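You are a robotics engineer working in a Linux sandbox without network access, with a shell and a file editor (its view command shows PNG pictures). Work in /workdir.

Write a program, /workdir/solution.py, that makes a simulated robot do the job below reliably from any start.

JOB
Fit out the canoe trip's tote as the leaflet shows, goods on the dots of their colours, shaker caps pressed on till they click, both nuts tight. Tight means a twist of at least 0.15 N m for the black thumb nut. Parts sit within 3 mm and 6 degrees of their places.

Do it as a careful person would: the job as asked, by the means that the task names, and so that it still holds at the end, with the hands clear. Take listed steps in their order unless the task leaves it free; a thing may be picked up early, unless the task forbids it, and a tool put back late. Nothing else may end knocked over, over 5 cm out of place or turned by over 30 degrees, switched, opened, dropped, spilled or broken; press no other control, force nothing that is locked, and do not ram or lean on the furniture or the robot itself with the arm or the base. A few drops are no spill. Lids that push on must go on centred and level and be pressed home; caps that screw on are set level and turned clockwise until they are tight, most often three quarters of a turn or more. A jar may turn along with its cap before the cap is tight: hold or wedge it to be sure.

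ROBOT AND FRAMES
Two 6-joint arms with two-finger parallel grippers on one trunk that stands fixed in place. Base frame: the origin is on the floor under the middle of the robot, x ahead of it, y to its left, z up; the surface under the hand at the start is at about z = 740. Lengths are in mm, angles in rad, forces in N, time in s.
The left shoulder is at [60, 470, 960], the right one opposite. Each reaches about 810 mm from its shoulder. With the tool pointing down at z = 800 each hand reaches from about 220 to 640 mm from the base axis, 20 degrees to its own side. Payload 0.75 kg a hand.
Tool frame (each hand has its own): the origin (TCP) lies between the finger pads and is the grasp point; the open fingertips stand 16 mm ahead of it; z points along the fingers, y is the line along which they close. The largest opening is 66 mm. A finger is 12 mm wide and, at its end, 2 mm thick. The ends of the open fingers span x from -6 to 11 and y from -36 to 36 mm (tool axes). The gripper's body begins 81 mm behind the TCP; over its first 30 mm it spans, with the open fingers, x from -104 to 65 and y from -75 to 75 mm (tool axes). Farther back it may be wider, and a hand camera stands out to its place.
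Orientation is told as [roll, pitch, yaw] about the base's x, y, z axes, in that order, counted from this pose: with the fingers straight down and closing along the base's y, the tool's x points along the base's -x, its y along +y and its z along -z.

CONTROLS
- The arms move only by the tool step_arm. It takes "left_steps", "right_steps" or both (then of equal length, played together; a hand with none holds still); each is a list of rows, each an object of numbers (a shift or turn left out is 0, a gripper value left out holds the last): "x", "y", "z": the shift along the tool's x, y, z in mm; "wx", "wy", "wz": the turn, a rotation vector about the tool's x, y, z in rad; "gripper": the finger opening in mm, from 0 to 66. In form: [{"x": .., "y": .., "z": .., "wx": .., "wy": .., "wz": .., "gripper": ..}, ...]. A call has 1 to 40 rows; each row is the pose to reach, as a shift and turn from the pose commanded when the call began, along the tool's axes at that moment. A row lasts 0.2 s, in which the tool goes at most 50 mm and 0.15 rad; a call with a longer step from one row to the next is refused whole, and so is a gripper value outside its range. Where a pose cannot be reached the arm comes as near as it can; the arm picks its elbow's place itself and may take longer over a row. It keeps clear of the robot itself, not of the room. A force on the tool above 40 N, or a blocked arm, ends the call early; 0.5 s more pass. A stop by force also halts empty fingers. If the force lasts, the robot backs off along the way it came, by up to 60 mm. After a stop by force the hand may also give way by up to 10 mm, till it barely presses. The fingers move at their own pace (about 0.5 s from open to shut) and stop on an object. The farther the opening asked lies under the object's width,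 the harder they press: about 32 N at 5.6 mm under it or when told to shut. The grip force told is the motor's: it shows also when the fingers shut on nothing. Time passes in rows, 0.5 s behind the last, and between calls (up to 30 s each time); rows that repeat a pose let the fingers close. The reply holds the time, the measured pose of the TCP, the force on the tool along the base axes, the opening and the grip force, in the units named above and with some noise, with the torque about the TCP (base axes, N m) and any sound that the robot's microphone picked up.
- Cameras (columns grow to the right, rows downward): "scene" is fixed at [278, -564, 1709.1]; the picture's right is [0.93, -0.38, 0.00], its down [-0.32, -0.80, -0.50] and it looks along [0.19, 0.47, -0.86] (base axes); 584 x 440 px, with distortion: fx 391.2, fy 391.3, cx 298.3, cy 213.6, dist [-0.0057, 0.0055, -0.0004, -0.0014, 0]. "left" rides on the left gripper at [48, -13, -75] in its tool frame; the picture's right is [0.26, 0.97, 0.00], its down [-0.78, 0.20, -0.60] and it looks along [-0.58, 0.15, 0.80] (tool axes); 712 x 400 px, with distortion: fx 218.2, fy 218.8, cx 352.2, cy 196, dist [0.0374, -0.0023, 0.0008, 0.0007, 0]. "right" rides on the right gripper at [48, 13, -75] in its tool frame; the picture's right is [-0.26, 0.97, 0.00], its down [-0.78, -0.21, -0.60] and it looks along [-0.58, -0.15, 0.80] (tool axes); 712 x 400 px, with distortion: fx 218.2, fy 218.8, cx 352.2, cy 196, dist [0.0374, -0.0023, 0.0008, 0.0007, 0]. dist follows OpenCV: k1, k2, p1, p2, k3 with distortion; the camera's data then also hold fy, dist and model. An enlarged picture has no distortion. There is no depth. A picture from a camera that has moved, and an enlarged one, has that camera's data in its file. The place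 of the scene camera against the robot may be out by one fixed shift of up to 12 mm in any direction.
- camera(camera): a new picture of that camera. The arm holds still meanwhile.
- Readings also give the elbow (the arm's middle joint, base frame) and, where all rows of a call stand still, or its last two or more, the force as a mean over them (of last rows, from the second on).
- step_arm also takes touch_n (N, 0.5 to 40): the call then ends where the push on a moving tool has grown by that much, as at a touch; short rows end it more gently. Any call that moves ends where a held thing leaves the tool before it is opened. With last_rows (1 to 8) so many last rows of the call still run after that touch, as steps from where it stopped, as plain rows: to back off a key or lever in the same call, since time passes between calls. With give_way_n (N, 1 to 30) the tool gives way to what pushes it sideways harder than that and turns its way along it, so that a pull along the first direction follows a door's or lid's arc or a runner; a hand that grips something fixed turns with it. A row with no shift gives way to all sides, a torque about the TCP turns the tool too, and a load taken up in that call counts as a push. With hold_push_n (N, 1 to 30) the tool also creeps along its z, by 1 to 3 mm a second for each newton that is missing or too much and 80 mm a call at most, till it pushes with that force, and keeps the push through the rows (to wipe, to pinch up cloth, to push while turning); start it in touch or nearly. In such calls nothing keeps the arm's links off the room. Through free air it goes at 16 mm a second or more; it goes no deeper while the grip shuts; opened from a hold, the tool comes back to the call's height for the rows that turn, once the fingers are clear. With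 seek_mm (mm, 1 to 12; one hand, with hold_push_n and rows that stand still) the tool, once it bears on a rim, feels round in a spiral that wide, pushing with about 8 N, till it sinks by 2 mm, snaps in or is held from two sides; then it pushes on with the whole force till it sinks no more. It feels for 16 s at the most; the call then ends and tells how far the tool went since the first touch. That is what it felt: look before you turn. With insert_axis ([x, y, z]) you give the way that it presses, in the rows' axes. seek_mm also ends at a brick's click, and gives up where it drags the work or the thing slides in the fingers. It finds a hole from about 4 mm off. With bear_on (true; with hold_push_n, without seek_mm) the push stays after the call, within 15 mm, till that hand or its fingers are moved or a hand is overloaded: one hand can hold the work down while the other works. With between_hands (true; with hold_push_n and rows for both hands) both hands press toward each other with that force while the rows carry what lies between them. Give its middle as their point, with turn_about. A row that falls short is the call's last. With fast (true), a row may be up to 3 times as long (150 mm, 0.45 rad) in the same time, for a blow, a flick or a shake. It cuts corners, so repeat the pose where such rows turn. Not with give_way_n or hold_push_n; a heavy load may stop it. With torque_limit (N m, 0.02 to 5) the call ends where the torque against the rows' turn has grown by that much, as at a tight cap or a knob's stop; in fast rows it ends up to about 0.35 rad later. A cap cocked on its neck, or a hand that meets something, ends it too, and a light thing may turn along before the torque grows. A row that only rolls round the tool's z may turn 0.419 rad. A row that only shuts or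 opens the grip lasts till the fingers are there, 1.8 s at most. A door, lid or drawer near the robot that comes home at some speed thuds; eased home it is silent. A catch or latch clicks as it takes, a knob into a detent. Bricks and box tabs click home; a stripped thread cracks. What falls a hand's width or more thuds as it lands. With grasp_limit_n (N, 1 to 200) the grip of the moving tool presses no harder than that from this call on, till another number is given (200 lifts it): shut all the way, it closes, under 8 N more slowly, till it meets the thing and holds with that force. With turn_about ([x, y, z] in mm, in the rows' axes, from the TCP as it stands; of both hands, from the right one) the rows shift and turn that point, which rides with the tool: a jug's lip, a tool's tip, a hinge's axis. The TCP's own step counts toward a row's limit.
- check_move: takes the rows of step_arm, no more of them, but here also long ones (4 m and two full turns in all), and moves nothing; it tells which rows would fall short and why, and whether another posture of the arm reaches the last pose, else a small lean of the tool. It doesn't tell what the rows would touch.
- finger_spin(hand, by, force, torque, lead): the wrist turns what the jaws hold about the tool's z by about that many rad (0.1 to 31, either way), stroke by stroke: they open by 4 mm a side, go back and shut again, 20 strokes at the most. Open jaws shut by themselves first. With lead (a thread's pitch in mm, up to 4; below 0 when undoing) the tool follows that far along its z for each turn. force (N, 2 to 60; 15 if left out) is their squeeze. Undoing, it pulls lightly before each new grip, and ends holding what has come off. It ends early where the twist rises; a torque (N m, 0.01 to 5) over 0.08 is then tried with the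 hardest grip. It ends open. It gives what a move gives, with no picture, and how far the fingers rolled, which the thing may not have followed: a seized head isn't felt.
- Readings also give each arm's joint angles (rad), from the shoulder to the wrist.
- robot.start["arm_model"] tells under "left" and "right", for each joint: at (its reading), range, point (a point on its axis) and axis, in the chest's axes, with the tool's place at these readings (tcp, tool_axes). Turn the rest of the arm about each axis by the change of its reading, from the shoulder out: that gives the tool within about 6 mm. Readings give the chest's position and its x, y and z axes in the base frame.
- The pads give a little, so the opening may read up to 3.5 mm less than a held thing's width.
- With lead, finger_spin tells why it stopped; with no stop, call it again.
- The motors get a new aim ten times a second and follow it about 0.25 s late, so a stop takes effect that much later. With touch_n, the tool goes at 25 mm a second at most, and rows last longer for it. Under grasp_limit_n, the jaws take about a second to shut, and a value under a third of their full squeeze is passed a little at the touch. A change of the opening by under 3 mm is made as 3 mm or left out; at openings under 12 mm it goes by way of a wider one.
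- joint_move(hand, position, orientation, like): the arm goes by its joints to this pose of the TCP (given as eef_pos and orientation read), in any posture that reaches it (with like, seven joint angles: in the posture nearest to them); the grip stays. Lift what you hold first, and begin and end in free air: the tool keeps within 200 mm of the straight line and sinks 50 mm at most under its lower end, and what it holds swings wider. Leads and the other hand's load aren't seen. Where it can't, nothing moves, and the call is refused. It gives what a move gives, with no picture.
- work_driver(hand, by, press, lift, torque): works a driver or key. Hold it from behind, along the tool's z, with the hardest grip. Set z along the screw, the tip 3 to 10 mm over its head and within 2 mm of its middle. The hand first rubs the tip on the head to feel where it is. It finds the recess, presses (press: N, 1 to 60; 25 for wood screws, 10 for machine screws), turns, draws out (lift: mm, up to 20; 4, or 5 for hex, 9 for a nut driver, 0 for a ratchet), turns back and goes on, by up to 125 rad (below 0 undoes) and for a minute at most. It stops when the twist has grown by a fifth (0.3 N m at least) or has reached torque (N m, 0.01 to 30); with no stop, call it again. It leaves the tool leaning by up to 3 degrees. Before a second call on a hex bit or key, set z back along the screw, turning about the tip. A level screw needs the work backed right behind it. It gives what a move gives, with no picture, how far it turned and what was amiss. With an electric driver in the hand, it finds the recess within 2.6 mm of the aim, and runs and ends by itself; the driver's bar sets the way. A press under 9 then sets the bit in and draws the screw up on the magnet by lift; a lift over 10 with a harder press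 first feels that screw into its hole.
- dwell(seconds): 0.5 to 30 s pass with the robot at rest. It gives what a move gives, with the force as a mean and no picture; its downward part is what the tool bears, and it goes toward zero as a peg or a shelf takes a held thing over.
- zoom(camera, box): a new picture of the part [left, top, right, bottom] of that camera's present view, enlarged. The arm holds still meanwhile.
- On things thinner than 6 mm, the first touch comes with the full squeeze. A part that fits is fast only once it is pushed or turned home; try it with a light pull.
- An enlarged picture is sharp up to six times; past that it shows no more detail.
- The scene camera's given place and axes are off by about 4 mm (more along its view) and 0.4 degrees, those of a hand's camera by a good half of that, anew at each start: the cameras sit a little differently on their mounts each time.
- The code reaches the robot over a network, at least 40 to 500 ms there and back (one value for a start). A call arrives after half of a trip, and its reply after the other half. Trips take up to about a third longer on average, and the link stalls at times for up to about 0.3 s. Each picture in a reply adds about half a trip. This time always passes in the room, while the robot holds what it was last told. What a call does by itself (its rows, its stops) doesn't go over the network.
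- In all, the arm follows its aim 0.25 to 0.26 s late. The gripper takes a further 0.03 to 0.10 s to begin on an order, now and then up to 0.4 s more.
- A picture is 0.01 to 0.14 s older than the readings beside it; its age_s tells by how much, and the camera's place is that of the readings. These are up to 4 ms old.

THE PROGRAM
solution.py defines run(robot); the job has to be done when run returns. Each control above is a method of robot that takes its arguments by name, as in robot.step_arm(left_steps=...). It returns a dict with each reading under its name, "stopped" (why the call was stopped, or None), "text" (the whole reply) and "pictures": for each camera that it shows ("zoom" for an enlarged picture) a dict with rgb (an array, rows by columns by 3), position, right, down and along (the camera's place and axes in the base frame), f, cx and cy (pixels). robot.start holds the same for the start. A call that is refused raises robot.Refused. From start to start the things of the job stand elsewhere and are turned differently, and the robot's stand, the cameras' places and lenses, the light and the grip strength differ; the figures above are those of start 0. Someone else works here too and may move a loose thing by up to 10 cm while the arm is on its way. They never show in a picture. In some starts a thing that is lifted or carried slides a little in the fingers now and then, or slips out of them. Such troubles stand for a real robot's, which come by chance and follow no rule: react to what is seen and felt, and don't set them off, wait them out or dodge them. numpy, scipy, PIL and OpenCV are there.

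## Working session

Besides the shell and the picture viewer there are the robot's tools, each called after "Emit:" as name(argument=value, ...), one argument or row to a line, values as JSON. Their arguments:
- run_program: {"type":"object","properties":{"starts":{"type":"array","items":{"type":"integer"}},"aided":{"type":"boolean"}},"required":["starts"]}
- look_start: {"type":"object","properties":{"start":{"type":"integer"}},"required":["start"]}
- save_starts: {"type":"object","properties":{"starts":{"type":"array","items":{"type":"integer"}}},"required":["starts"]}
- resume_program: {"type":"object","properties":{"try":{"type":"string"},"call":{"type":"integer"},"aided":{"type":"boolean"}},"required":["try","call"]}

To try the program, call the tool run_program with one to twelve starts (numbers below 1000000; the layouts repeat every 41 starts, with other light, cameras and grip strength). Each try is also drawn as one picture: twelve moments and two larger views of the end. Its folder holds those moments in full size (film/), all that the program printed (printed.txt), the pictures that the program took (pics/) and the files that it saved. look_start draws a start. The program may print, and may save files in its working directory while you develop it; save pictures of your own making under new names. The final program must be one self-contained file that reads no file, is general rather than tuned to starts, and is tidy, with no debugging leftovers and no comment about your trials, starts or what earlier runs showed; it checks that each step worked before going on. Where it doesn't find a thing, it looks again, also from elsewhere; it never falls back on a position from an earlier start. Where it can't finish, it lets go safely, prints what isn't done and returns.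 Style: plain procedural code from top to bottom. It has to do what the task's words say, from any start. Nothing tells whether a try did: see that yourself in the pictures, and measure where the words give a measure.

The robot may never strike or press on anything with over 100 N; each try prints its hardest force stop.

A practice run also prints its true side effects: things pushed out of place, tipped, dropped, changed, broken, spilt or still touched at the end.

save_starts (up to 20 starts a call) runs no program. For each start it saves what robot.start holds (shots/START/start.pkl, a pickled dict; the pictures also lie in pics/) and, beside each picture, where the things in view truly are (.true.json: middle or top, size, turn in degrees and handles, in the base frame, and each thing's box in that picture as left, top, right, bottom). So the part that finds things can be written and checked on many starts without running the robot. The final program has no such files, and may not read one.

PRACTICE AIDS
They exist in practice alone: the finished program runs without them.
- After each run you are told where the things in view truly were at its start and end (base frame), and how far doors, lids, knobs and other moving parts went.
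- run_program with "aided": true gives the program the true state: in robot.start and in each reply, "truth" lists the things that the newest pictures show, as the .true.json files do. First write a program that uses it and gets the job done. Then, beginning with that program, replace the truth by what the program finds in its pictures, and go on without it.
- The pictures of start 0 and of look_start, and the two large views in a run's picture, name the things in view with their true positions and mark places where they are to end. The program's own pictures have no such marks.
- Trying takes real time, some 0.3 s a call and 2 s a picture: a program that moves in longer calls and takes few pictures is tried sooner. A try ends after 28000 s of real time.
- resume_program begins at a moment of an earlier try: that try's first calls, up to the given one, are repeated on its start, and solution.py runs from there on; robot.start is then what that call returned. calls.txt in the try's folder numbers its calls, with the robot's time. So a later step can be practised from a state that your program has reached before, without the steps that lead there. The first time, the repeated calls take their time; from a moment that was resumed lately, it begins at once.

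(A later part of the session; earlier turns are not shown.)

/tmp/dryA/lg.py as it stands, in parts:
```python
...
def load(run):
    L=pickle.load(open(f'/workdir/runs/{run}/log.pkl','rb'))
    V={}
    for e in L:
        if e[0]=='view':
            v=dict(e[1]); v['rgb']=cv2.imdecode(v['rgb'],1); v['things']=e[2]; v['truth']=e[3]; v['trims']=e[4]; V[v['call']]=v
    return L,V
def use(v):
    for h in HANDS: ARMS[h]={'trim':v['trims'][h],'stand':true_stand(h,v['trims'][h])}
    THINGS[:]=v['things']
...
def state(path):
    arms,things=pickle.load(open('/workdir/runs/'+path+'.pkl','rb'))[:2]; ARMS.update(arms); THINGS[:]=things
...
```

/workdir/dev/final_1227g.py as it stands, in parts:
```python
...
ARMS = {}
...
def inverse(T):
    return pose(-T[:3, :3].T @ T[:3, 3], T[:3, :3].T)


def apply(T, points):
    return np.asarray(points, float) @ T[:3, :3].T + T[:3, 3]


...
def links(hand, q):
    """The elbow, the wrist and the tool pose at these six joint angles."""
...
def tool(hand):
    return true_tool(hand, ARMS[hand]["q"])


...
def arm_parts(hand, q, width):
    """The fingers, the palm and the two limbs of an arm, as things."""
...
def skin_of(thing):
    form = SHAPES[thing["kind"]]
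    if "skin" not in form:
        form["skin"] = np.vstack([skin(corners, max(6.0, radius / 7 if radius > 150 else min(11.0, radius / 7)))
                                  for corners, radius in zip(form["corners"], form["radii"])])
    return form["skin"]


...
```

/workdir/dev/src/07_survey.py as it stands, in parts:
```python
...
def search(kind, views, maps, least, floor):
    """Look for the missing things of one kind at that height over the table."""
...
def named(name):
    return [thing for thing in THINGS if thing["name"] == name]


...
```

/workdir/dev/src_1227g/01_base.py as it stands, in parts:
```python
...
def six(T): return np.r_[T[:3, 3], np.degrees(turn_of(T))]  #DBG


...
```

View /workdir/runs/064_start117/film.png

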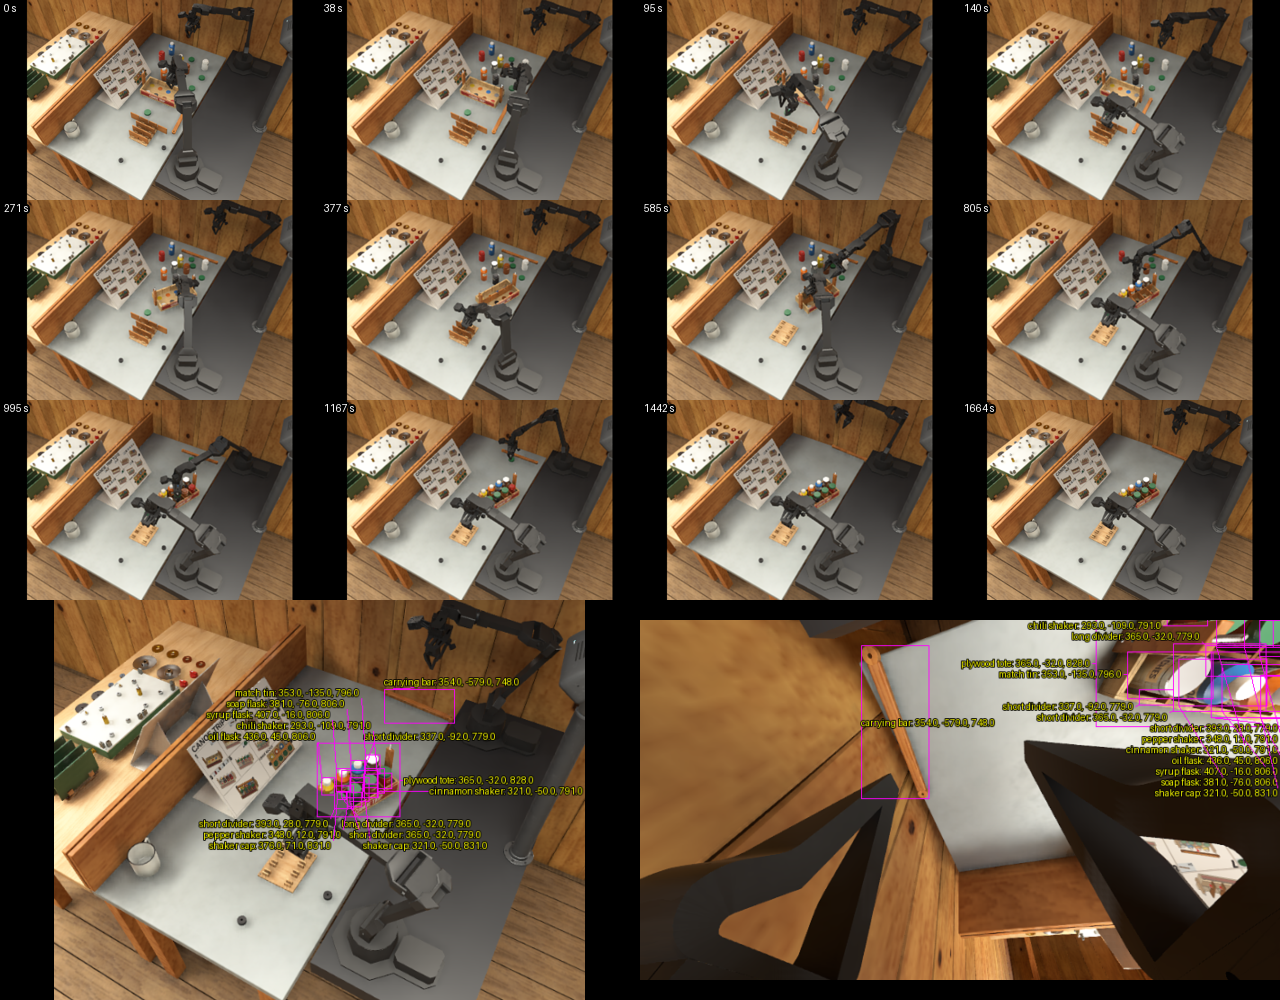

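```bash
cd /workdir/dev; ls /workdir/shots | tr '\n' ' '; ls /workdir/shots/0 /workdir/shots/0/pics; ls /workdir/runs/064_start117/pics | head -5; ls /workdir/runs/064_start117/film; sed -n '200,203p;680,684p' /workdir/runs/064_start117/calls.txt | cut -c1-300; grep -l "leant on" /workdir/runs/*/dbg.txt; ls /workdir/runs | grep -E "_start(35|76|117|158|199|240)$"
```

```text
0 1 10 11 12 13 14 15 16 17 18 19 2 3 4 5 6 7 8 9 /workdir/shots/0:
pics
start.pkl

/workdir/shots/0/pics:
000_left.json
000_left.png
000_left.true.json
000_right.json
000_right.png
000_right.true.json
000_scene.json
000_scene.png
000_scene.true.json
000_left.json
000_left.png
000_right.json
000_right.png
000_scene.json
00_0s.png
01_38s.png
02_95s.png
03_140s.png
04_271s.png
05_377s.png
06_585s.png
07_805s.png
08_995s.png
09_1167s.png
10_1442s.png
11_1664s.png
200 401.4 s step_arm
201 405.7 s step_arm
202 405.8 s zoom
203 406.1 s zoom
680 1325.1 s step_arm
681 1333.0 s step_arm
682 1334.9 s step_arm
683 1337.8 s step_arm
684 1339.0 s step_arm
/workdir/runs/064_start117/dbg.txt
063_start35
064_start117
```

```bash
cd /workdir/dev; cat src/07_survey.py
```

```text
# ---------------------------------------------------------------- finding the loose things

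SURVEY = (((250, 430), (280, 460), 0.0), ((330, 330), (470, 600), 0.9), ((330, 440), (470, 450), 0.0),
          ((410, 400), (690, 430), 0.0), ((370, 470), (480, 240), -1.1), ((390, 200), (700, 130), -0.1),
          ((340, 170), (500, 130), 0.0), ((330, 130), (390, -20), -0.9), ((260, 240), (390, 220), 0.0),
          ((270, 140), (290, 130), 0.0))


def survey_views(attempt):
    """Pictures of the whole table from both hands; each attempt looks from other places."""
    views = []
    for hand in HANDS:
        s = SIDE[hand]
        for (ex, ey), (x, y), yaw in SURVEY:
            eye = np.array([ex, s * ey, 1160.0]) + 60 * min(attempt, 1) * heading(s * (2.1 * attempt - 0.5))
            T = lookout(hand, (x, s * y, TABLE), eye, s * yaw)
            q = joints_for(hand, T)
            if q is not None:
                sweep(hand, [q], 40.0)
                views.append(snap(hand, apply(T, [(x, y, 350) for x in (-70, 150) for y in (-300, 300)])))
            else: dbg('survey pose out of reach', hand, ex, ey)  #DBG
        park(hand)
    return views


CELL = 2.0
CORNER = (170.0, -760.0)
CELLS = (350, 760)
ROUND = ("flask", "shaker", "capped shaker", "tin", "cap", "nut")
YAWS = {"table": (2, 0.25), "leaflet": (20, 1), "tote": (60, 1.5), "rack": (15, 1), "bar": (90, 1.5),
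        **{kind: (0, 1) for kind in ROUND}}
SPANS = {"long divider": (134, 30), "short divider": (68, 30), "bar": (150, 11)}
COLOURS = {
    "oil flask": (0.17, 0.02, -0.80), "syrup flask": (0.11, -0.39, -0.92), "soap flask": (-0.63, -0.31, -0.02),
    "match tin": (-0.34, -0.34, -0.35), "salt shaker": (0.04, 0.01, -0.02), "pepper shaker": (-0.96, -0.99, -1.0),
    "cinnamon shaker": (-0.28, -0.71, -1.02), "chili shaker": (-0.15, -0.94, -1.02),
    "cap": (-0.70, -0.20, -0.52), "nut": (-0.75, -0.78, -0.75),
}
PATTERNS = {
    "table": {0: SHAPES["table"]["edges"]},
    "leaflet": {0: edge((0, -212, 0), (0, 212, 0)), 84: edge((48.5, -202, 0), (48.5, 202, 0))},
    "tote": {52: np.vstack([edge((-x, -y, 0), (x, -y, 0), (x, y, 0), (-x, y, 0), (-x, -y, 0))
                            for x, y in ((139.5, 73.5), (129.5, 63.5))])},
    "long divider": {60: np.vstack([edge((-134, y, 0), (134, y, 0)) for y in (-2.5, 2.5)])},
    "short divider": {60: np.vstack([edge((-68, y, 0), (68, y, 0)) for y in (-2.5, 2.5)])},
    "bar": {14: np.vstack([edge((-134, y, 0), (134, y, 0)) for y in (-11, 11)]
                          + [ring(x, 0, 0, r) for x in (-STUD_X, STUD_X) for r in (13, 13, 4, 4)])},
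    "nut": {14: np.vstack([ring(0, 0, 0, 13.5), ring(0, 0, 0, 3.5)])},
    "cap": {14: ring(0, 0, 0, 23.2)},
    "shaker": {74: ring(0, 0, 0, 23.9), 84: ring(0, 0, 0, 18)},
    "flask": {88: ring(0, 0, 0, 24.3), 114: ring(0, 0, 0, 13.7)},
    "capped shaker": {89: ring(0, 0, 0, 23.2)},
    "tin": {95: ring(0, 0, 0, 22.6)},
}


def edge_map(views, z, corner=CORNER, cells=CELLS):
    """Where the views agree on an edge in the plane z over the table, as twice its angle in a complex number."""
    total, count = 0, 0.7
    for view in views:
        image, seen = plan_view(view, TABLE + z, corner, cells, CELL)
        slope = (cv2.Sobel(image, -1, 1, 0) + 1j * cv2.Sobel(image, -1, 0, 1)) / 8
        doubled = (slope ** 2).sum(2)
        seen = cv2.erode(seen.astype(np.uint8), np.ones((3, 3)))
        total, count = total + seen * doubled / (np.abs(doubled) + 3.0 ** 2), count + seen
    return (total / count).astype(np.complex64)


def pattern_of(thing):
    if thing["kind"] != "rack":
        return PATTERNS[thing["kind"]]
    seats = [(inverse(thing["pose"]) @ rider["pose"], PATTERNS[rider["kind"]][60]) for rider in riders_of(thing)]
    return {68: np.vstack([rows + (*seat[:2, 3], 0, 0, 0, 0) for seat, rows in seats])}


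def matches(maps, views, pattern, yaws, count):
    """The best few level poses for a thing, by how well its pattern of edges lies on the maps."""
    best, turn = -1.0, 0.0
    for yaw in yaws:
        score = 0.0
        for z, rows in pattern.items():
            if z not in maps:
                maps[z] = edge_map(views, z)
            points, along = rows[:, :3] @ rot_z(yaw).T / CELL, rows[:, 3:] @ rot_z(yaw).T
            half = np.abs(points[:, :2]).max(0).astype(int) + 2
            doubled = -(along[:, 0] + 1j * along[:, 1]) ** 2 / len(rows) / len(pattern)
            for part in (np.real, np.imag):
                kernel = np.zeros(2 * half[::-1] + 1, np.float32)
                np.add.at(kernel, tuple((np.rint(points[:, :2]).astype(int) + half).T[::-1]), part(doubled))
                score = score + cv2.filter2D(part(maps[z]).copy(), -1, kernel, borderType=cv2.BORDER_CONSTANT)
        best, turn = np.maximum(best, score), np.where(score > best, yaw, turn)
    peaks = np.argwhere(best == cv2.dilate(best, np.ones((15, 15))))
    peaks = peaks[np.argsort(-best[tuple(peaks.T)])[:count]]
    return [(best[j, i], flat(CORNER[0] + CELL * i, CORNER[1] + CELL * j, turn[j, i])) for j, i in peaks]


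def colour_of(thing, views):
    """The colour of a round thing, as the logarithm of its ratio to the table's around it."""
    bands = {"nut": ((14.4,), 9), "cap": ((14,), 15), "flask": ((25, 45, 93), 24)}
    heights, radius = bands.get(thing["kind"], ((15, 30, 42), 23.9))
    turns = np.arange(24) * math.pi / 12
    points = apply(thing["pose"], [(*((20 if z == 93 else radius) * heading(a))[:2], z)
                                   for z in heights for a in turns])
    around = apply(flat(*footing(thing)[:2, 3]), [r * heading(a) for r in (45, 70, 95) for a in turns])
    solids, ratios = solids_of(all_but(THINGS, thing) + [thing], -0.5), []
    for view in views:
        colours = []
        for places in (points, around):
            pixels = project(view, places)
            keep = in_frame(view, pixels) & ~hidden(places, view["pose"][:3, 3], solids) & ~covered(view, places)
            colours.append(2 * np.log(sampled(toned(view), pixels[keep][None])[0] + 8) if keep.sum() > 5 else None)
        if colours[0] is not None and colours[1] is not None:
            ratios.extend(colours[0] - np.median(colours[1], axis=0))
    return np.median(ratios, axis=0) if ratios else np.full(3, 9.0)


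def colour_miss(name, colour):
    miss = colour - COLOURS.get(name, colour)
    return np.linalg.norm(miss - 0.65 * miss.mean())


def has_room(thing, T):
    """Whether the thing at T would rest on the table or on something known, and be clear of all else."""
    for table in named("table"):
        x, y, _ = apply(inverse(table["pose"]) @ T, (0, 0, 0))
        if x < (300 if thing["kind"] == "leaflet" else 5) or abs(y) > 645:
            return False
    solids = solids_of(all_but(THINGS, thing, *named("table"), *riders_of(thing)))
    return (gap(apply(T, 0.8 * skin_of(thing) + UP), solids) > 0
            and (T[2, 3] < TABLE + 1 or gap(apply(T, [-2 * UP]), solids) < 0))


def best_views(thing, views, count=3):
    group = [thing] + riders_of(thing)
    return sorted(views, key=lambda view: -sum(len(outline(view, part, THINGS)[0]) for part in group))[:count]


def refine(thing, views):
    """Fit a thing on the table to the pictures that show most of it; returns how well it fits."""
    shift, turn = (4, 3.0) if lies(thing) else (2, 0.0 if thing["kind"] in ROUND else 0.7)
    entry = loose(thing, (shift, shift, 0.0 if thing["kind"] == "table" else 0.3), (0, 0, turn), footing(thing))
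    return overall(fit(best_views(thing, views), [thing] + riders_of(thing), [entry], reach=8))


def adopt(wanted, scores, poses, least, base):
    """Share out the places among the missing things by their scores; returns the things that got one."""
    scores, found = np.reshape(scores, (-1, len(wanted))), []
    for row, column in zip(*linear_sum_assignment(scores, maximize=True)):
        if scores[row, column] > least:
            found.append(wanted[column])
            put(wanted[column], poses[row][column])
            wanted[column]["on"] = base
    THINGS.extend(found)
    MISSING[:] = all_but(MISSING, *found)
    return found


def search(kind, views, maps, least, floor):
    """Look for the missing things of one kind at that height over the table."""
    wanted, scores, poses = [thing for thing in MISSING if thing["kind"] == kind], [], []
    most, step = YAWS[kind]
    yaws = yaw_of(wanted[0]["pose"]) + np.radians(np.arange(-most, most + step / 2, step))
    pattern = {z + floor: rows for z, rows in pattern_of(wanted[0]).items()}
    for score, T in matches(maps, views, pattern, yaws, len(wanted) + 24):
        T = shifted(T, floor * UP)
        if score <= least or len(poses) >= len(wanted) + 2 or kind != "table" and not has_room(wanted[0], T):
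            continue
        trial, misses = {"kind": kind, "pose": T}, [0.0] * len(wanted)
        if kind in ROUND and refine(trial, views) < 0.3:
            continue
        if kind in ROUND and not floor:
            colour = colour_of(trial, views)
            misses = [colour_miss(thing["name"], colour) for thing in wanted]
        scores.append([score - 0.6 * max(0.0, miss - 0.15) for miss in misses])
        poses.append([T] * len(wanted))
    dbg('    search', kind, floor, np.array([max(row) for row in scores]))  #DBG
    for thing in adopt(wanted, scores, poses, least, named("tote")[0] if floor else None):
        refine(thing, views)


def either_way(thing, T, views, asides=(0,)):
    """Fit a good that lies near T, with its top toward either end; returns the best score and pose.

    It is looked for all along its axis, and at these distances beside that.
    """
    trial = dict(thing, pose=T)
    views = best_views(trial, views)
    for step, sides in ((11, asides), (6, (0,))):
        tries = []
        for start in (trial["pose"], upside_down(trial)):
            for along, aside in itertools.product(range(-45, 46, step), sides):
                trial["pose"] = start @ pose((0, aside, along))
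                tries.append((refine(trial, views), trial["pose"]))
        share, trial["pose"] = max(tries, key=lambda entry: entry[0])
    dbg('    either way', thing['name'], share, 'other', max(s for s, P in tries if P[:3, 2] @ trial['pose'][:3, 2] < 0), footing(trial)[:2, 3], trial['pose'][:2, 2], colour_miss(thing["name"], colour_of(trial, views)))  #DBG
    return share - 0.6 * max(0.0, colour_miss(thing["name"], colour_of(trial, views)) - 0.2), trial["pose"]


def search_fallen(views, maps, least):
    """Look for the missing goods lying on their sides on the table."""
    wanted, tries = [thing for thing in MISSING if thing["name"] in GOODS], []
    pattern = {24: np.vstack([edge((-42, y, 0), (42, y, 0)) for y in (-25.5, 25.5)]
                             + [edge((x, -20, 0), (x, 20, 0)) for x in (-42, 42)])}
    taken = all_but(THINGS, *named("table"))
    for _, P in matches(maps, views, pattern, np.radians(range(0, 180, 5)), 80) if wanted else ():
        trial = {"kind": "shaker", "pose": on_its_side("shaker", P)}
        core = apply(trial["pose"], 0.8 * skin_of(trial) + 8 * UP)
        if len(tries) < len(wanted) + 6 and on_table([P[:3, 3]], -10, 690) and gap(core, solids_of(taken)) > 0:
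            tries.append([either_way(thing, on_its_side(thing["kind"], P), views, (-20, -10, 0, 10, 20))
                          for thing in wanted])
            if max(score for score, _ in tries[-1]) > least:
                taken.append(trial)
    for thing in adopt(wanted, [[score for score, _ in row] for row in tries],
                       [[T for _, T in row] for row in tries], least, None) if tries else ():
        thing["askew"] = True


def wood_map(views, z, corner, cells):
    """Where the views show the reddish wood of the dividers in the plane z over the table, from -1 to 1."""
    total, count = 0, 0.7
    for view in views:
        image, seen = plan_view(view, TABLE + z, corner, cells, CELL)
        here, all_over = (2 * np.log((part[..., 0] + 8) / (part[..., 2] + 8))
                          for part in (image, toned(view)[::8, ::8]))
        total, count = total + seen * np.tanh((here - np.percentile(all_over, 20) - 0.75) / 0.2), count + seen
    return total / count


def rectangles(views, near, half, breadth):
    """The frames in which a wooden rectangle, lying any way round near a place, fits the pictures best."""
    rng, cell, corner = np.random.default_rng(5), np.array([CELL, CELL, 5.0]), np.array([*(near[:2] - 260), TABLE])
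    edges, wood = (np.array([layer(views, z, corner, (260, 260)) for z in range(0, 125, 5)]).T
                   for layer in (edge_map, wood_map))
    x, y, _ = apply(inverse(named("table")[0]["pose"]), np.mgrid[:260, :260, :1].T[0] * cell + corner).T
    wood[(x < 10) | (x > 680) | (np.abs(y) > 640)] = -0.5
    for planes, middle, radius in zip(*solids_of(all_but(THINGS, *named("table")))):
        box = tuple(slice(*np.clip((mid + np.array([-6 - radius, radius + 6]) - low) / step, 0, size).astype(int))
                    for mid, low, step, size in zip(middle, corner, cell, edges.shape))
        depth = ((np.moveaxis(np.mgrid[box], 0, -1) * cell + corner) @ planes[:, :3].T + planes[:, 3]).max(-1)
        edges[box][depth < 5] = 0
        wood[box] = np.minimum(wood[box], np.select([depth < 0, depth < 5], [-2, 0], 1))
    rim = edge(*[(x * half, y * breadth, 0) for x, y in ((-1, -1), (1, -1), (1, 1), (-1, 1), (-1, -1))])
    rim = rim[::len(rim) // 40]
    guesses, spread = np.array([[*near[:2], TABLE + 30, 0, 0, 0]]), np.array([70, 70, 20, 9, 0.2, 9])
    for blur, count, keep in ((5, 120000, 2000), (4, 60000, 600), (3, 30000, 200), (2, 20000, 80), (1.5, 15000, 16)):
        trials = np.vstack([guesses, rng.choice(guesses, count) + spread * rng.normal(size=(count, 6))])
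        axes = Rotation.from_euler("ZYX", trials[:, 3:]).as_matrix()
        outer, inner = ((rim[:, :3] * shrink @ axes.transpose(0, 2, 1) + trials[:, None, :3] - corner) / cell
                        for shrink in (1.0, (0.9, 0.6, 0.0)))
        field = gaussian_filter(edges, (blur / CELL, blur / CELL, 0)) * blur / 2
        on_rim, within = (volume.take(np.ravel_multi_index(np.rint(points).astype(int).T, volume.shape, "clip").T)
                          for volume, points in ((field, outer), (wood, inner)))
        score = ((0.4 * within - (on_rim * ((axes[:, 0] - 1j * axes[:, 1]) @ rim[:, 3:].T) ** 2).real).mean(1)
                 + 0.15 * np.minimum(0, outer[..., 2].min(1)))
        order = np.argsort(-score)
        order = order[np.sort(np.unique(trials[order, :3] // (36 / blur), axis=0, return_index=True)[1])][:keep]
        guesses, spread = trials[order], blur * np.array([1.2, 1.2, 1, 1.5 / half, 1.5 / half, 1.5 / breadth])
    return [pose(trials[k, :3], axes[k]) for k in order]


def fit_askew(views, thing, doubt):
    """Fit a thing that may lie any way round; returns the share of its edge points that were found and their number."""
    turn = doubt * np.array([0.7, 0.7, 0.0] if thing["kind"] in ROUND else [1.5, 0.5, 0.5])
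    return fit(views, [thing], [loose(thing, doubt, turn, middle_of(thing))])[0]


def strange_places(views, near):
    """The places around near where the views show something other than the table and the known things."""
    corner, total, count = near[:2] - 300, 0, 1.5
    points = np.column_stack([np.mgrid[:120, :120].T.reshape(-1, 2) * 5.0 + corner, np.full(120 * 120, TABLE + 24)])
    solids = solids_of(all_but(THINGS, *named("table")), 3.0)
    for view in views:
        eye, (image, seen) = view["pose"][:3, 3], plan_view(view, TABLE + 24, corner, (120, 120), 5.0)
        behind = eye + (points - eye) * (eye[2] - TABLE) / (eye[2] - TABLE - 24)
        x, y, _ = apply(inverse(named("table")[0]["pose"]), behind).T
        seen &= (~hidden(behind, eye, solids) & (x > 5) & (x < 600) & (np.abs(y) < 645)).reshape(seen.shape)
        if seen.any():
            colour = 2 * np.log(image + 8)
            colour = seen[..., None] * (colour - np.median(colour[seen], axis=0))
            colour -= cv2.resize(median_filter(colour[1::3, 1::3], (9, 9, 1)), (120, 120))
            colour -= 0.5 * colour.mean(2, keepdims=True)
            total, count = total + seen * np.minimum(1, np.linalg.norm(colour, axis=2) / 0.3), count + seen
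    field = gaussian_filter(total / count, 2.5) / (1 + ((points - near) ** 2).sum(1).reshape(120, 120) / 400 ** 2)
    peaks = np.flatnonzero(field == cv2.dilate(field, np.ones((15, 15))))
    STATE['field'] = field  #DBG
    return points[peaks[np.argsort(-field.flat[peaks])[:4]]]


def guesses_for(thing, views):
    """Frames in which the middle of a fallen thing might lie."""
    kind, near = thing["kind"], thing["pose"][:3, 3]
    if kind in SPANS:
        return [T for P in rectangles(views, near, *SPANS[kind]) for quarter in (range(4) if kind == "bar" else (1, 3))
                for T in [P @ pose(axes=rot_x(quarter * math.pi / 2))] if kind != "bar" or T[2, 2] > -0.3]
    _, _, width, top, _ = HOLDS[kind]
    return [pose((x, y, TABLE + (width * math.sin(tilt) + top * abs(math.cos(tilt))) / 2), rot_z(turn) @ rot_y(tilt))
            for x, y, _ in strange_places(views, near) for tilt in np.linspace(0, math.pi, 9)
            for turn in np.linspace(0, 2 * math.pi, 1 + int(15 * math.sin(tilt)), endpoint=False)]


def merit_of(trial, views, doubt):
    """Fit a guess at a fallen thing; it loses by sinking into things, by floating and by copying a known thing."""
    put(trial, shifted(trial["pose"], max(0.0, TABLE - corners_of(trial)[:, 2].min()) * UP))
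    share = overall(fit_askew(best_views(trial, views, 4), trial, doubt))
    points = apply(trial["pose"], skin_of(trial))
    room = gaps(points, solids_of(all_but(THINGS, *named("table"))))
    astray = abs(min(room.min(), points[:, 2].min() - TABLE))
    miss = colour_miss(trial["name"], colour_of(trial, views)) if trial["kind"] in ROUND else 0.0
    return share - np.maximum(0.0, (astray - 3, (room < 6).mean() - 0.3, miss - 0.25)) @ (0.03, 0.8, 0.6)


def search_askew(thing, views):
    """Look for a thing near where it has fallen, lying or leaning any way round."""
    trials = [dict(thing, pose=T @ pose(-HOLDS[thing["kind"]][3] / 2 * UP)) for T in guesses_for(thing, views)]
    trials += [dict(thing, pose=shifted(thing["pose"], -fall * UP))
               for fall in np.arange(0, thing["pose"][2, 3] - TABLE + 8, 8)]
    for doubt, keep in ((4.0 if thing["kind"] in SPANS else 9.0, 24), (4.0, 8), (2.0, 1)):
        for trial in trials:
            trial["score"] = merit_of(trial, views, doubt)
        trials.sort(key=lambda trial: -trial["score"])
        if keep == 1: dbg('    askew', thing['name'], [(round(float(t['score']), 2), middle_of(t)[:3, 3].round().tolist(), round(math.degrees(tilt_of(t['pose'])))) for t in trials[:3]])  #DBG
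        del trials[keep:]
    if adopt([thing], [trials[0]["score"]], [[trials[0]["pose"]]], 0.7 if thing["kind"] in SPANS else 0.55, None):
        thing["askew"] = True


def new_thing(name, kind=None):
    return {"kind": kind or name, "name": name, "pose": flat(0, 0)}


def named(name):
    return [thing for thing in THINGS if thing["name"] == name]


def survey(views):
    """Find the missing things on the table or in the tote, with more pictures from elsewhere while some don't show."""
    for attempt in range(3):
        views, maps = views + (survey_views(attempt) if attempt else []), {}
        for least in (0.52, 0.36):
            for kind in YAWS:
                floors = [0.0]
                if kind in ROUND and named("tote") and riders_of(named("tote")[0]):
                    floors += {round(P[2, 3] - TABLE) for P in perches()} if kind in ("cap", "nut") else [FLOOR]
                for floor in floors:
                    if any(thing["kind"] == kind for thing in MISSING):
                        search(kind, views, maps, least, floor)
            if any("in hand" in thing for thing in THINGS + MISSING):
                search_fallen(views, maps, least + 0.08)
                for thing in [thing for thing in MISSING if thing["kind"] in HOLDS]:
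                    if thing.get("askew", False) == (least > 0.5):
                        search_askew(thing, views)
        if not MISSING:
            return


def find_all():
    """Find everything that the job needs, and what stands around it."""
    rack = new_thing("rack")
    for y in RACK_ROWS:
        THINGS.append(dict(new_thing("short divider" if y else "long divider"), on=rack, pose=flat(0, y, z=TABLE + 8)))
    MISSING.extend([new_thing("table"), new_thing("leaflet"), rack, new_thing("bar")])
    MISSING.extend(new_thing(name, kind) for name, (kind, *_) in GOODS.items())
    MISSING.extend(new_thing(name) for name in ["cap"] * 4 + ["nut"] * 2)
    survey(survey_views(0))


def loose_things():
    return [thing for thing in THINGS if thing["kind"] in HOLDS and not thing.get("on")]


def find_again():
    """Find anew all that stands loose on the table, or has left the fingers."""
    views = survey_views(0)
    for thing in loose_things():
        lose(thing)
    for thing in named("tote") + named("rack"):
        if (thing["kind"] == "tote" or riders_of(thing)) and refine(thing, views) < 0.4:
            lose(thing)
    survey(views)
```

```bash
cd /workdir/dev; cat > q70.py <<'EOF'
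import glob,re,cv2,numpy as np,json,sys
best={}
for f in sorted(glob.glob('/workdir/runs/*_start*/pics/000_scene.png')):
    s=int(re.search(r'start(\d+)',f).group(1)); best[s%41]=(s,f)
for f in glob.glob('/workdir/shots/*/pics/000_scene.png'):
    s=int(f.split('/')[3]); best.setdefault(s%41,(s,f))
print({k:v[0] for k,v in sorted(best.items())})
ims=[]
for k in sorted(best):
    s,f=best[k]; im=cv2.resize(cv2.imread(f),(219,165),interpolation=cv2.INTER_AREA); cv2.putText(im,f'{k}',(3,16),0,0.6,(0,255,255),2); ims.append(im)
while len(ims)%7: ims.append(0*ims[0])
cv2.imwrite('/workdir/pics/a.png',np.vstack([np.hstack(ims[i:i+7]) for i in range(0,len(ims),7)]))
EOF
python3 q70.py
```

```text
{0: 205, 1: 206, 2: 248, 3: 208, 4: 209, 5: 210, 6: 211, 7: 212, 8: 213, 9: 214, 10: 256, 11: 216, 12: 217, 13: 218, 14: 219, 15: 220, 16: 221, 17: 263, 18: 264, 19: 224, 20: 225, 21: 267, 22: 227, 23: 269, 24: 229, 25: 230, 26: 231, 27: 232, 28: 233, 29: 234, 30: 112, 31: 113, 32: 114, 33: 33, 34: 116, 35: 117, 36: 118, 37: 119, 38: 120, 39: 121, 40: 122}
```

View /workdir/pics/a.png

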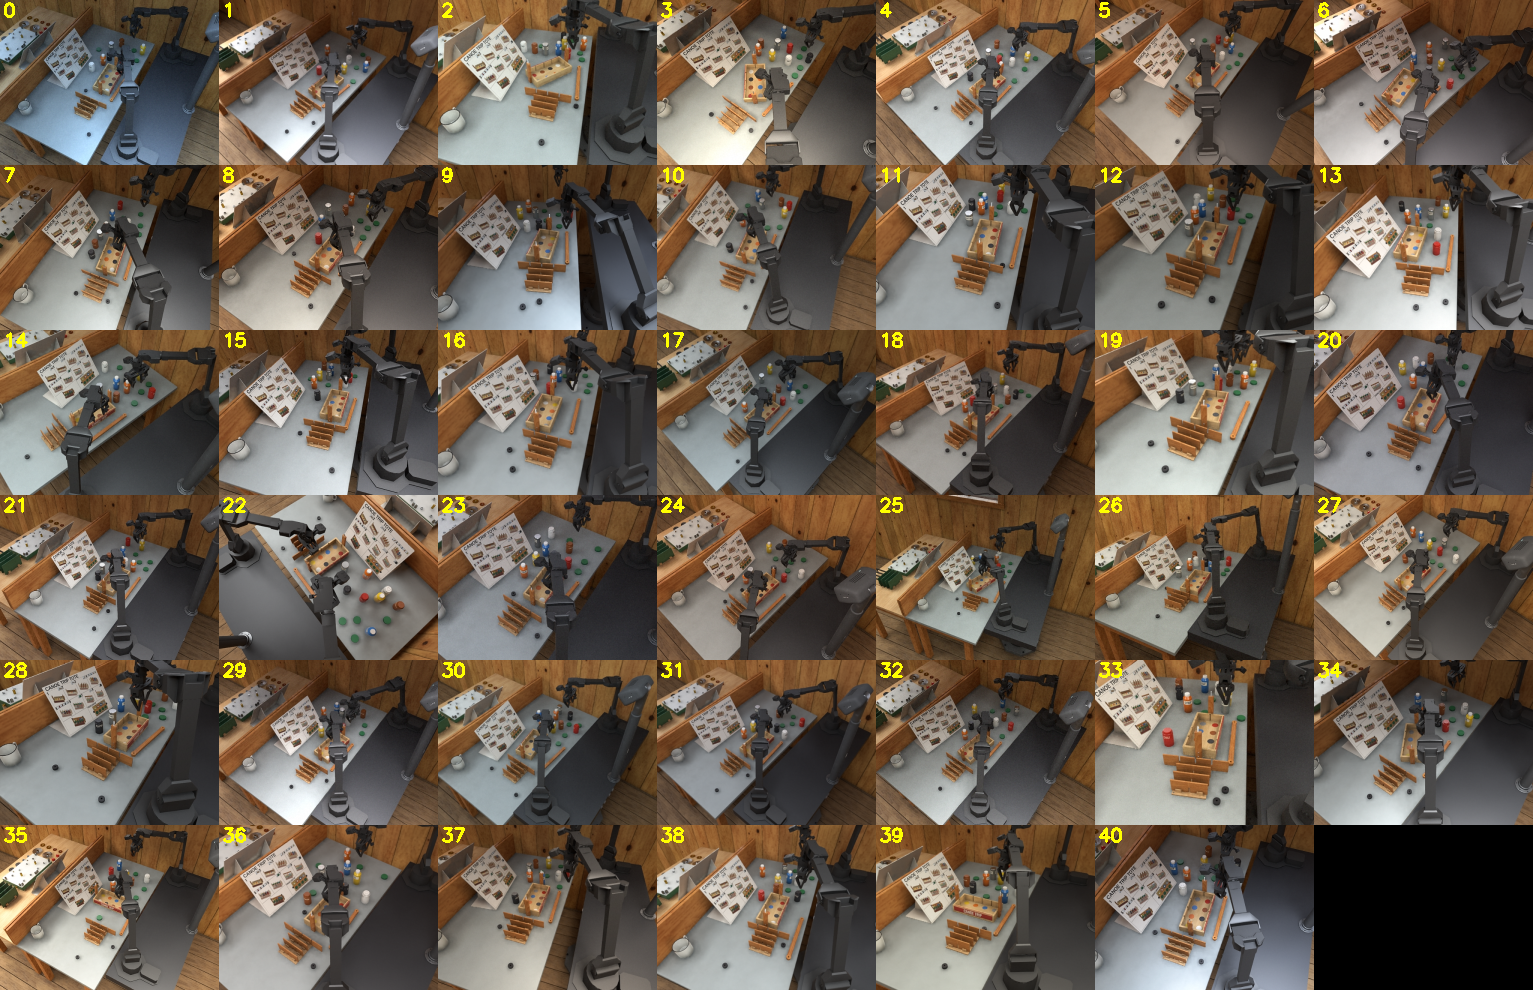

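```bash
cd /workdir/dev; cat > q71.py <<'EOF'
from lg import *
import glob
for n in ['680','725','770','815','860','905']:
    try: state('064_start117/trouble'+n)
    except Exception as e: print(e); continue
    t=named('table')[0]; q=ARMS['right']['q']
    print(n,'table',np.round(six(t['pose']),1),'q',np.round(q,2),'tcp',np.round(tool('right')[:3,3]),'F',ARMS['right']['force'])
    for p in arm_parts('right',q,ARMS['right']['width']):
        pts=apply(inverse(t['pose'])@p['pose'],skin_of(p)); k=pts[:,1].argmin(); print('    ',p['kind'],np.round(pts[k]))
L,V=load('064_start117')
for c in (202,203):
    v=V[c]; use(v); t=named('table')[0]; print(c,v['hand'],np.round(v['q'],2), 'elbow', np.round(links('right',v['q'])[0]), np.round(apply(inverse(t['pose']),links('right',v['q'])[0])))
    for p in arm_parts('right',v['q'],60):
        pts=apply(inverse(t['pose'])@p['pose'],skin_of(p)); k=pts[:,1].argmin(); print('    ',p['kind'],np.round(pts[k]))
ys=[]
for f in sorted(glob.glob('/workdir/runs/06[1-4]*/k0.pkl')):
    arms,things=pickle.load(open(f,'rb'))[:2]; t=[t for t in things if t['name']=='table'][0]; ys.append((f.split('/')[3][4:],np.round(six(t['pose'])[[0,1,5]],1).tolist()))
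print(ys)
EOF
python3 q71.py 2>&1 | head -70
```

```text
680 table [2.179e+02 5.350e+01 7.400e+02 0.000e+00 0.000e+00 2.000e-01] q [-0.33  0.23  2.2  -0.01  0.79 -0.31] tcp [ 359. -570.  809.] F [-0.6  0.2 -2.3]
     finger+ [ 142. -591.   53.]
     finger- [ 163. -688.  148.]
     right palm [ 155. -701.  163.]
     limb [ -40. -598.  487.]
     limb [ 134. -660.  269.]
725 table [2.179e+02 5.350e+01 7.400e+02 0.000e+00 0.000e+00 2.000e-01] q [-0.32  0.14  2.15 -0.01  0.93 -0.31] tcp [ 364. -570.  849.] F [-0.2 -0.1 -2.3]
     finger+ [ 148. -591.   93.]
     finger- [ 168. -688.  188.]
     right palm [ 161. -701.  203.]
     limb [ -63. -590.  498.]
     limb [ 139. -660.  309.]
770 table [2.179e+02 5.350e+01 7.400e+02 0.000e+00 0.000e+00 2.000e-01] q [-0.33  0.21  2.18 -0.01  0.84 -0.32] tcp [ 362. -570.  822.] F [ 0.1  0.6 -2.5]
     finger+ [ 146. -591.   66.]
     finger- [ 167. -688.  161.]
     right palm [ 159. -701.  176.]
     limb [ -47. -596.  491.]
     limb [ 138. -660.  283.]
815 table [2.179e+02 5.350e+01 7.400e+02 0.000e+00 0.000e+00 2.000e-01] q [-0.33  0.15  2.16 -0.01  0.9  -0.31] tcp [ 362. -570.  842.] F [ 0.5  0.2 -2.3]
     finger+ [ 145. -591.   85.]
     finger- [ 165. -688.  181.]
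     right palm [ 158. -702.  196.]
     limb [ -60. -591.  497.]
     limb [ 136. -660.  302.]
860 table [2.179e+02 5.350e+01 7.400e+02 0.000e+00 0.000e+00 2.000e-01] q [-0.33  0.18  2.17 -0.01  0.86 -0.32] tcp [ 363. -570.  831.] F [-0.2 -0.7 -2.6]
     finger+ [ 146. -591.   75.]
     finger- [ 166. -688.  171.]
     right palm [ 159. -702.  185.]
     limb [ -53. -594.  494.]
     limb [ 137. -661.  292.]
905 table [2.179e+02 5.350e+01 7.400e+02 0.000e+00 0.000e+00 2.000e-01] q [-0.32  0.12  2.13 -0.01  0.95 -0.32] tcp [ 366. -571.  859.] F [ 1.3  0.2 -2.3]
     finger+ [ 150. -592.  102.]
     finger- [ 171. -688.  198.]
     right palm [ 163. -702.  213.]
     limb [ -69. -588.  501.]
     limb [ 139. -660.  319.]
202 left [ 1.17  0.94  0.72 -0.1   1.36  0.78] elbow [ 169. -215. 1089.] [ -50. -268.  349.]
     finger+ [ 51.  48. 205.]
     finger- [ 85. -42. 198.]
     right palm [ 95. -57. 213.]
     limb [-150. -581.  232.]
     limb [ -24. -323.  352.]
203 right [ 0.86 -0.61  2.59  0.11  0.36 -0.86] elbow [ -20. -562. 1241.] [-240. -615.  501.]
     finger+ [ -32. -350.  269.]
     finger- [  51. -366.  314.]
     right palm [ -51. -461.  383.]
     limb [-234. -647.  485.]
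     limb [-237. -675.  501.]
[('start217', [261.5, 49.5, -0.2]), ('start218', [208.6, 53.2, -0.5]), ('start219', [311.8, 55.8, 1.1]), ('start220', [215.4, 50.8, -0.4]), ('start221', [216.5, 47.7, -0.2]), ('start222', [212.1, 51.3, -0.1]), ('start223', [208.5, 5.0, 0.0]), ('start224', [212.0, 51.2, -0.3]), ('start225', [212.0, 52.4, -0.5]), ('start226', [211.4, -58.6, -1.2]), ('start227', [213.4, 49.8, -1.0]), ('start228', [264.3, 0.4, -0.1]), ('start229', [258.4, -96.4, 0.4]), ('start230', [210.8, 52.3, -1.0]), ('start231', [206.6, 51.9, 0.7]), ('start232', [259.4, 2.4, -0.1]), ('start233', [203.9, 51.2, 0.7]), ('start234', [216.4, 53.0, 0.7]), ('start248', [216.2, 50.1, -0.0]), ('start256', [210.8, 52.7, -0.1]), ('start263', [210.2, 48.2, -0.1]), ('start264', [208.7, 3.0, 0.2]), ('start267', [211.4, -58.9, -1.1]), ('start269', [262.1, -0.4, -0.2]), ('start112', [210.4, 47.9, -0.5]), ('start113', [265.9, 53.6, 0.7]), ('start114', [214.6, 51.9, -0.0]), ('start115', [204.7, 3.6, 0.7]), ('start116', [208.5, 50.2, -0.4]), ('start117', [217.9, 53.5, 0.2]), ('start118', [211.0, 52.6, 0.6]), ('start119', [308.0, 5.1, 0.7]), ('start120', [206.4, 0.9, -0.2]), ('start121', [204.6, 2.2, -0.9]), ('start122', [219.5, 48.5, -0.4]), ('start33', [205.2, 4.4, 0.6])]
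```

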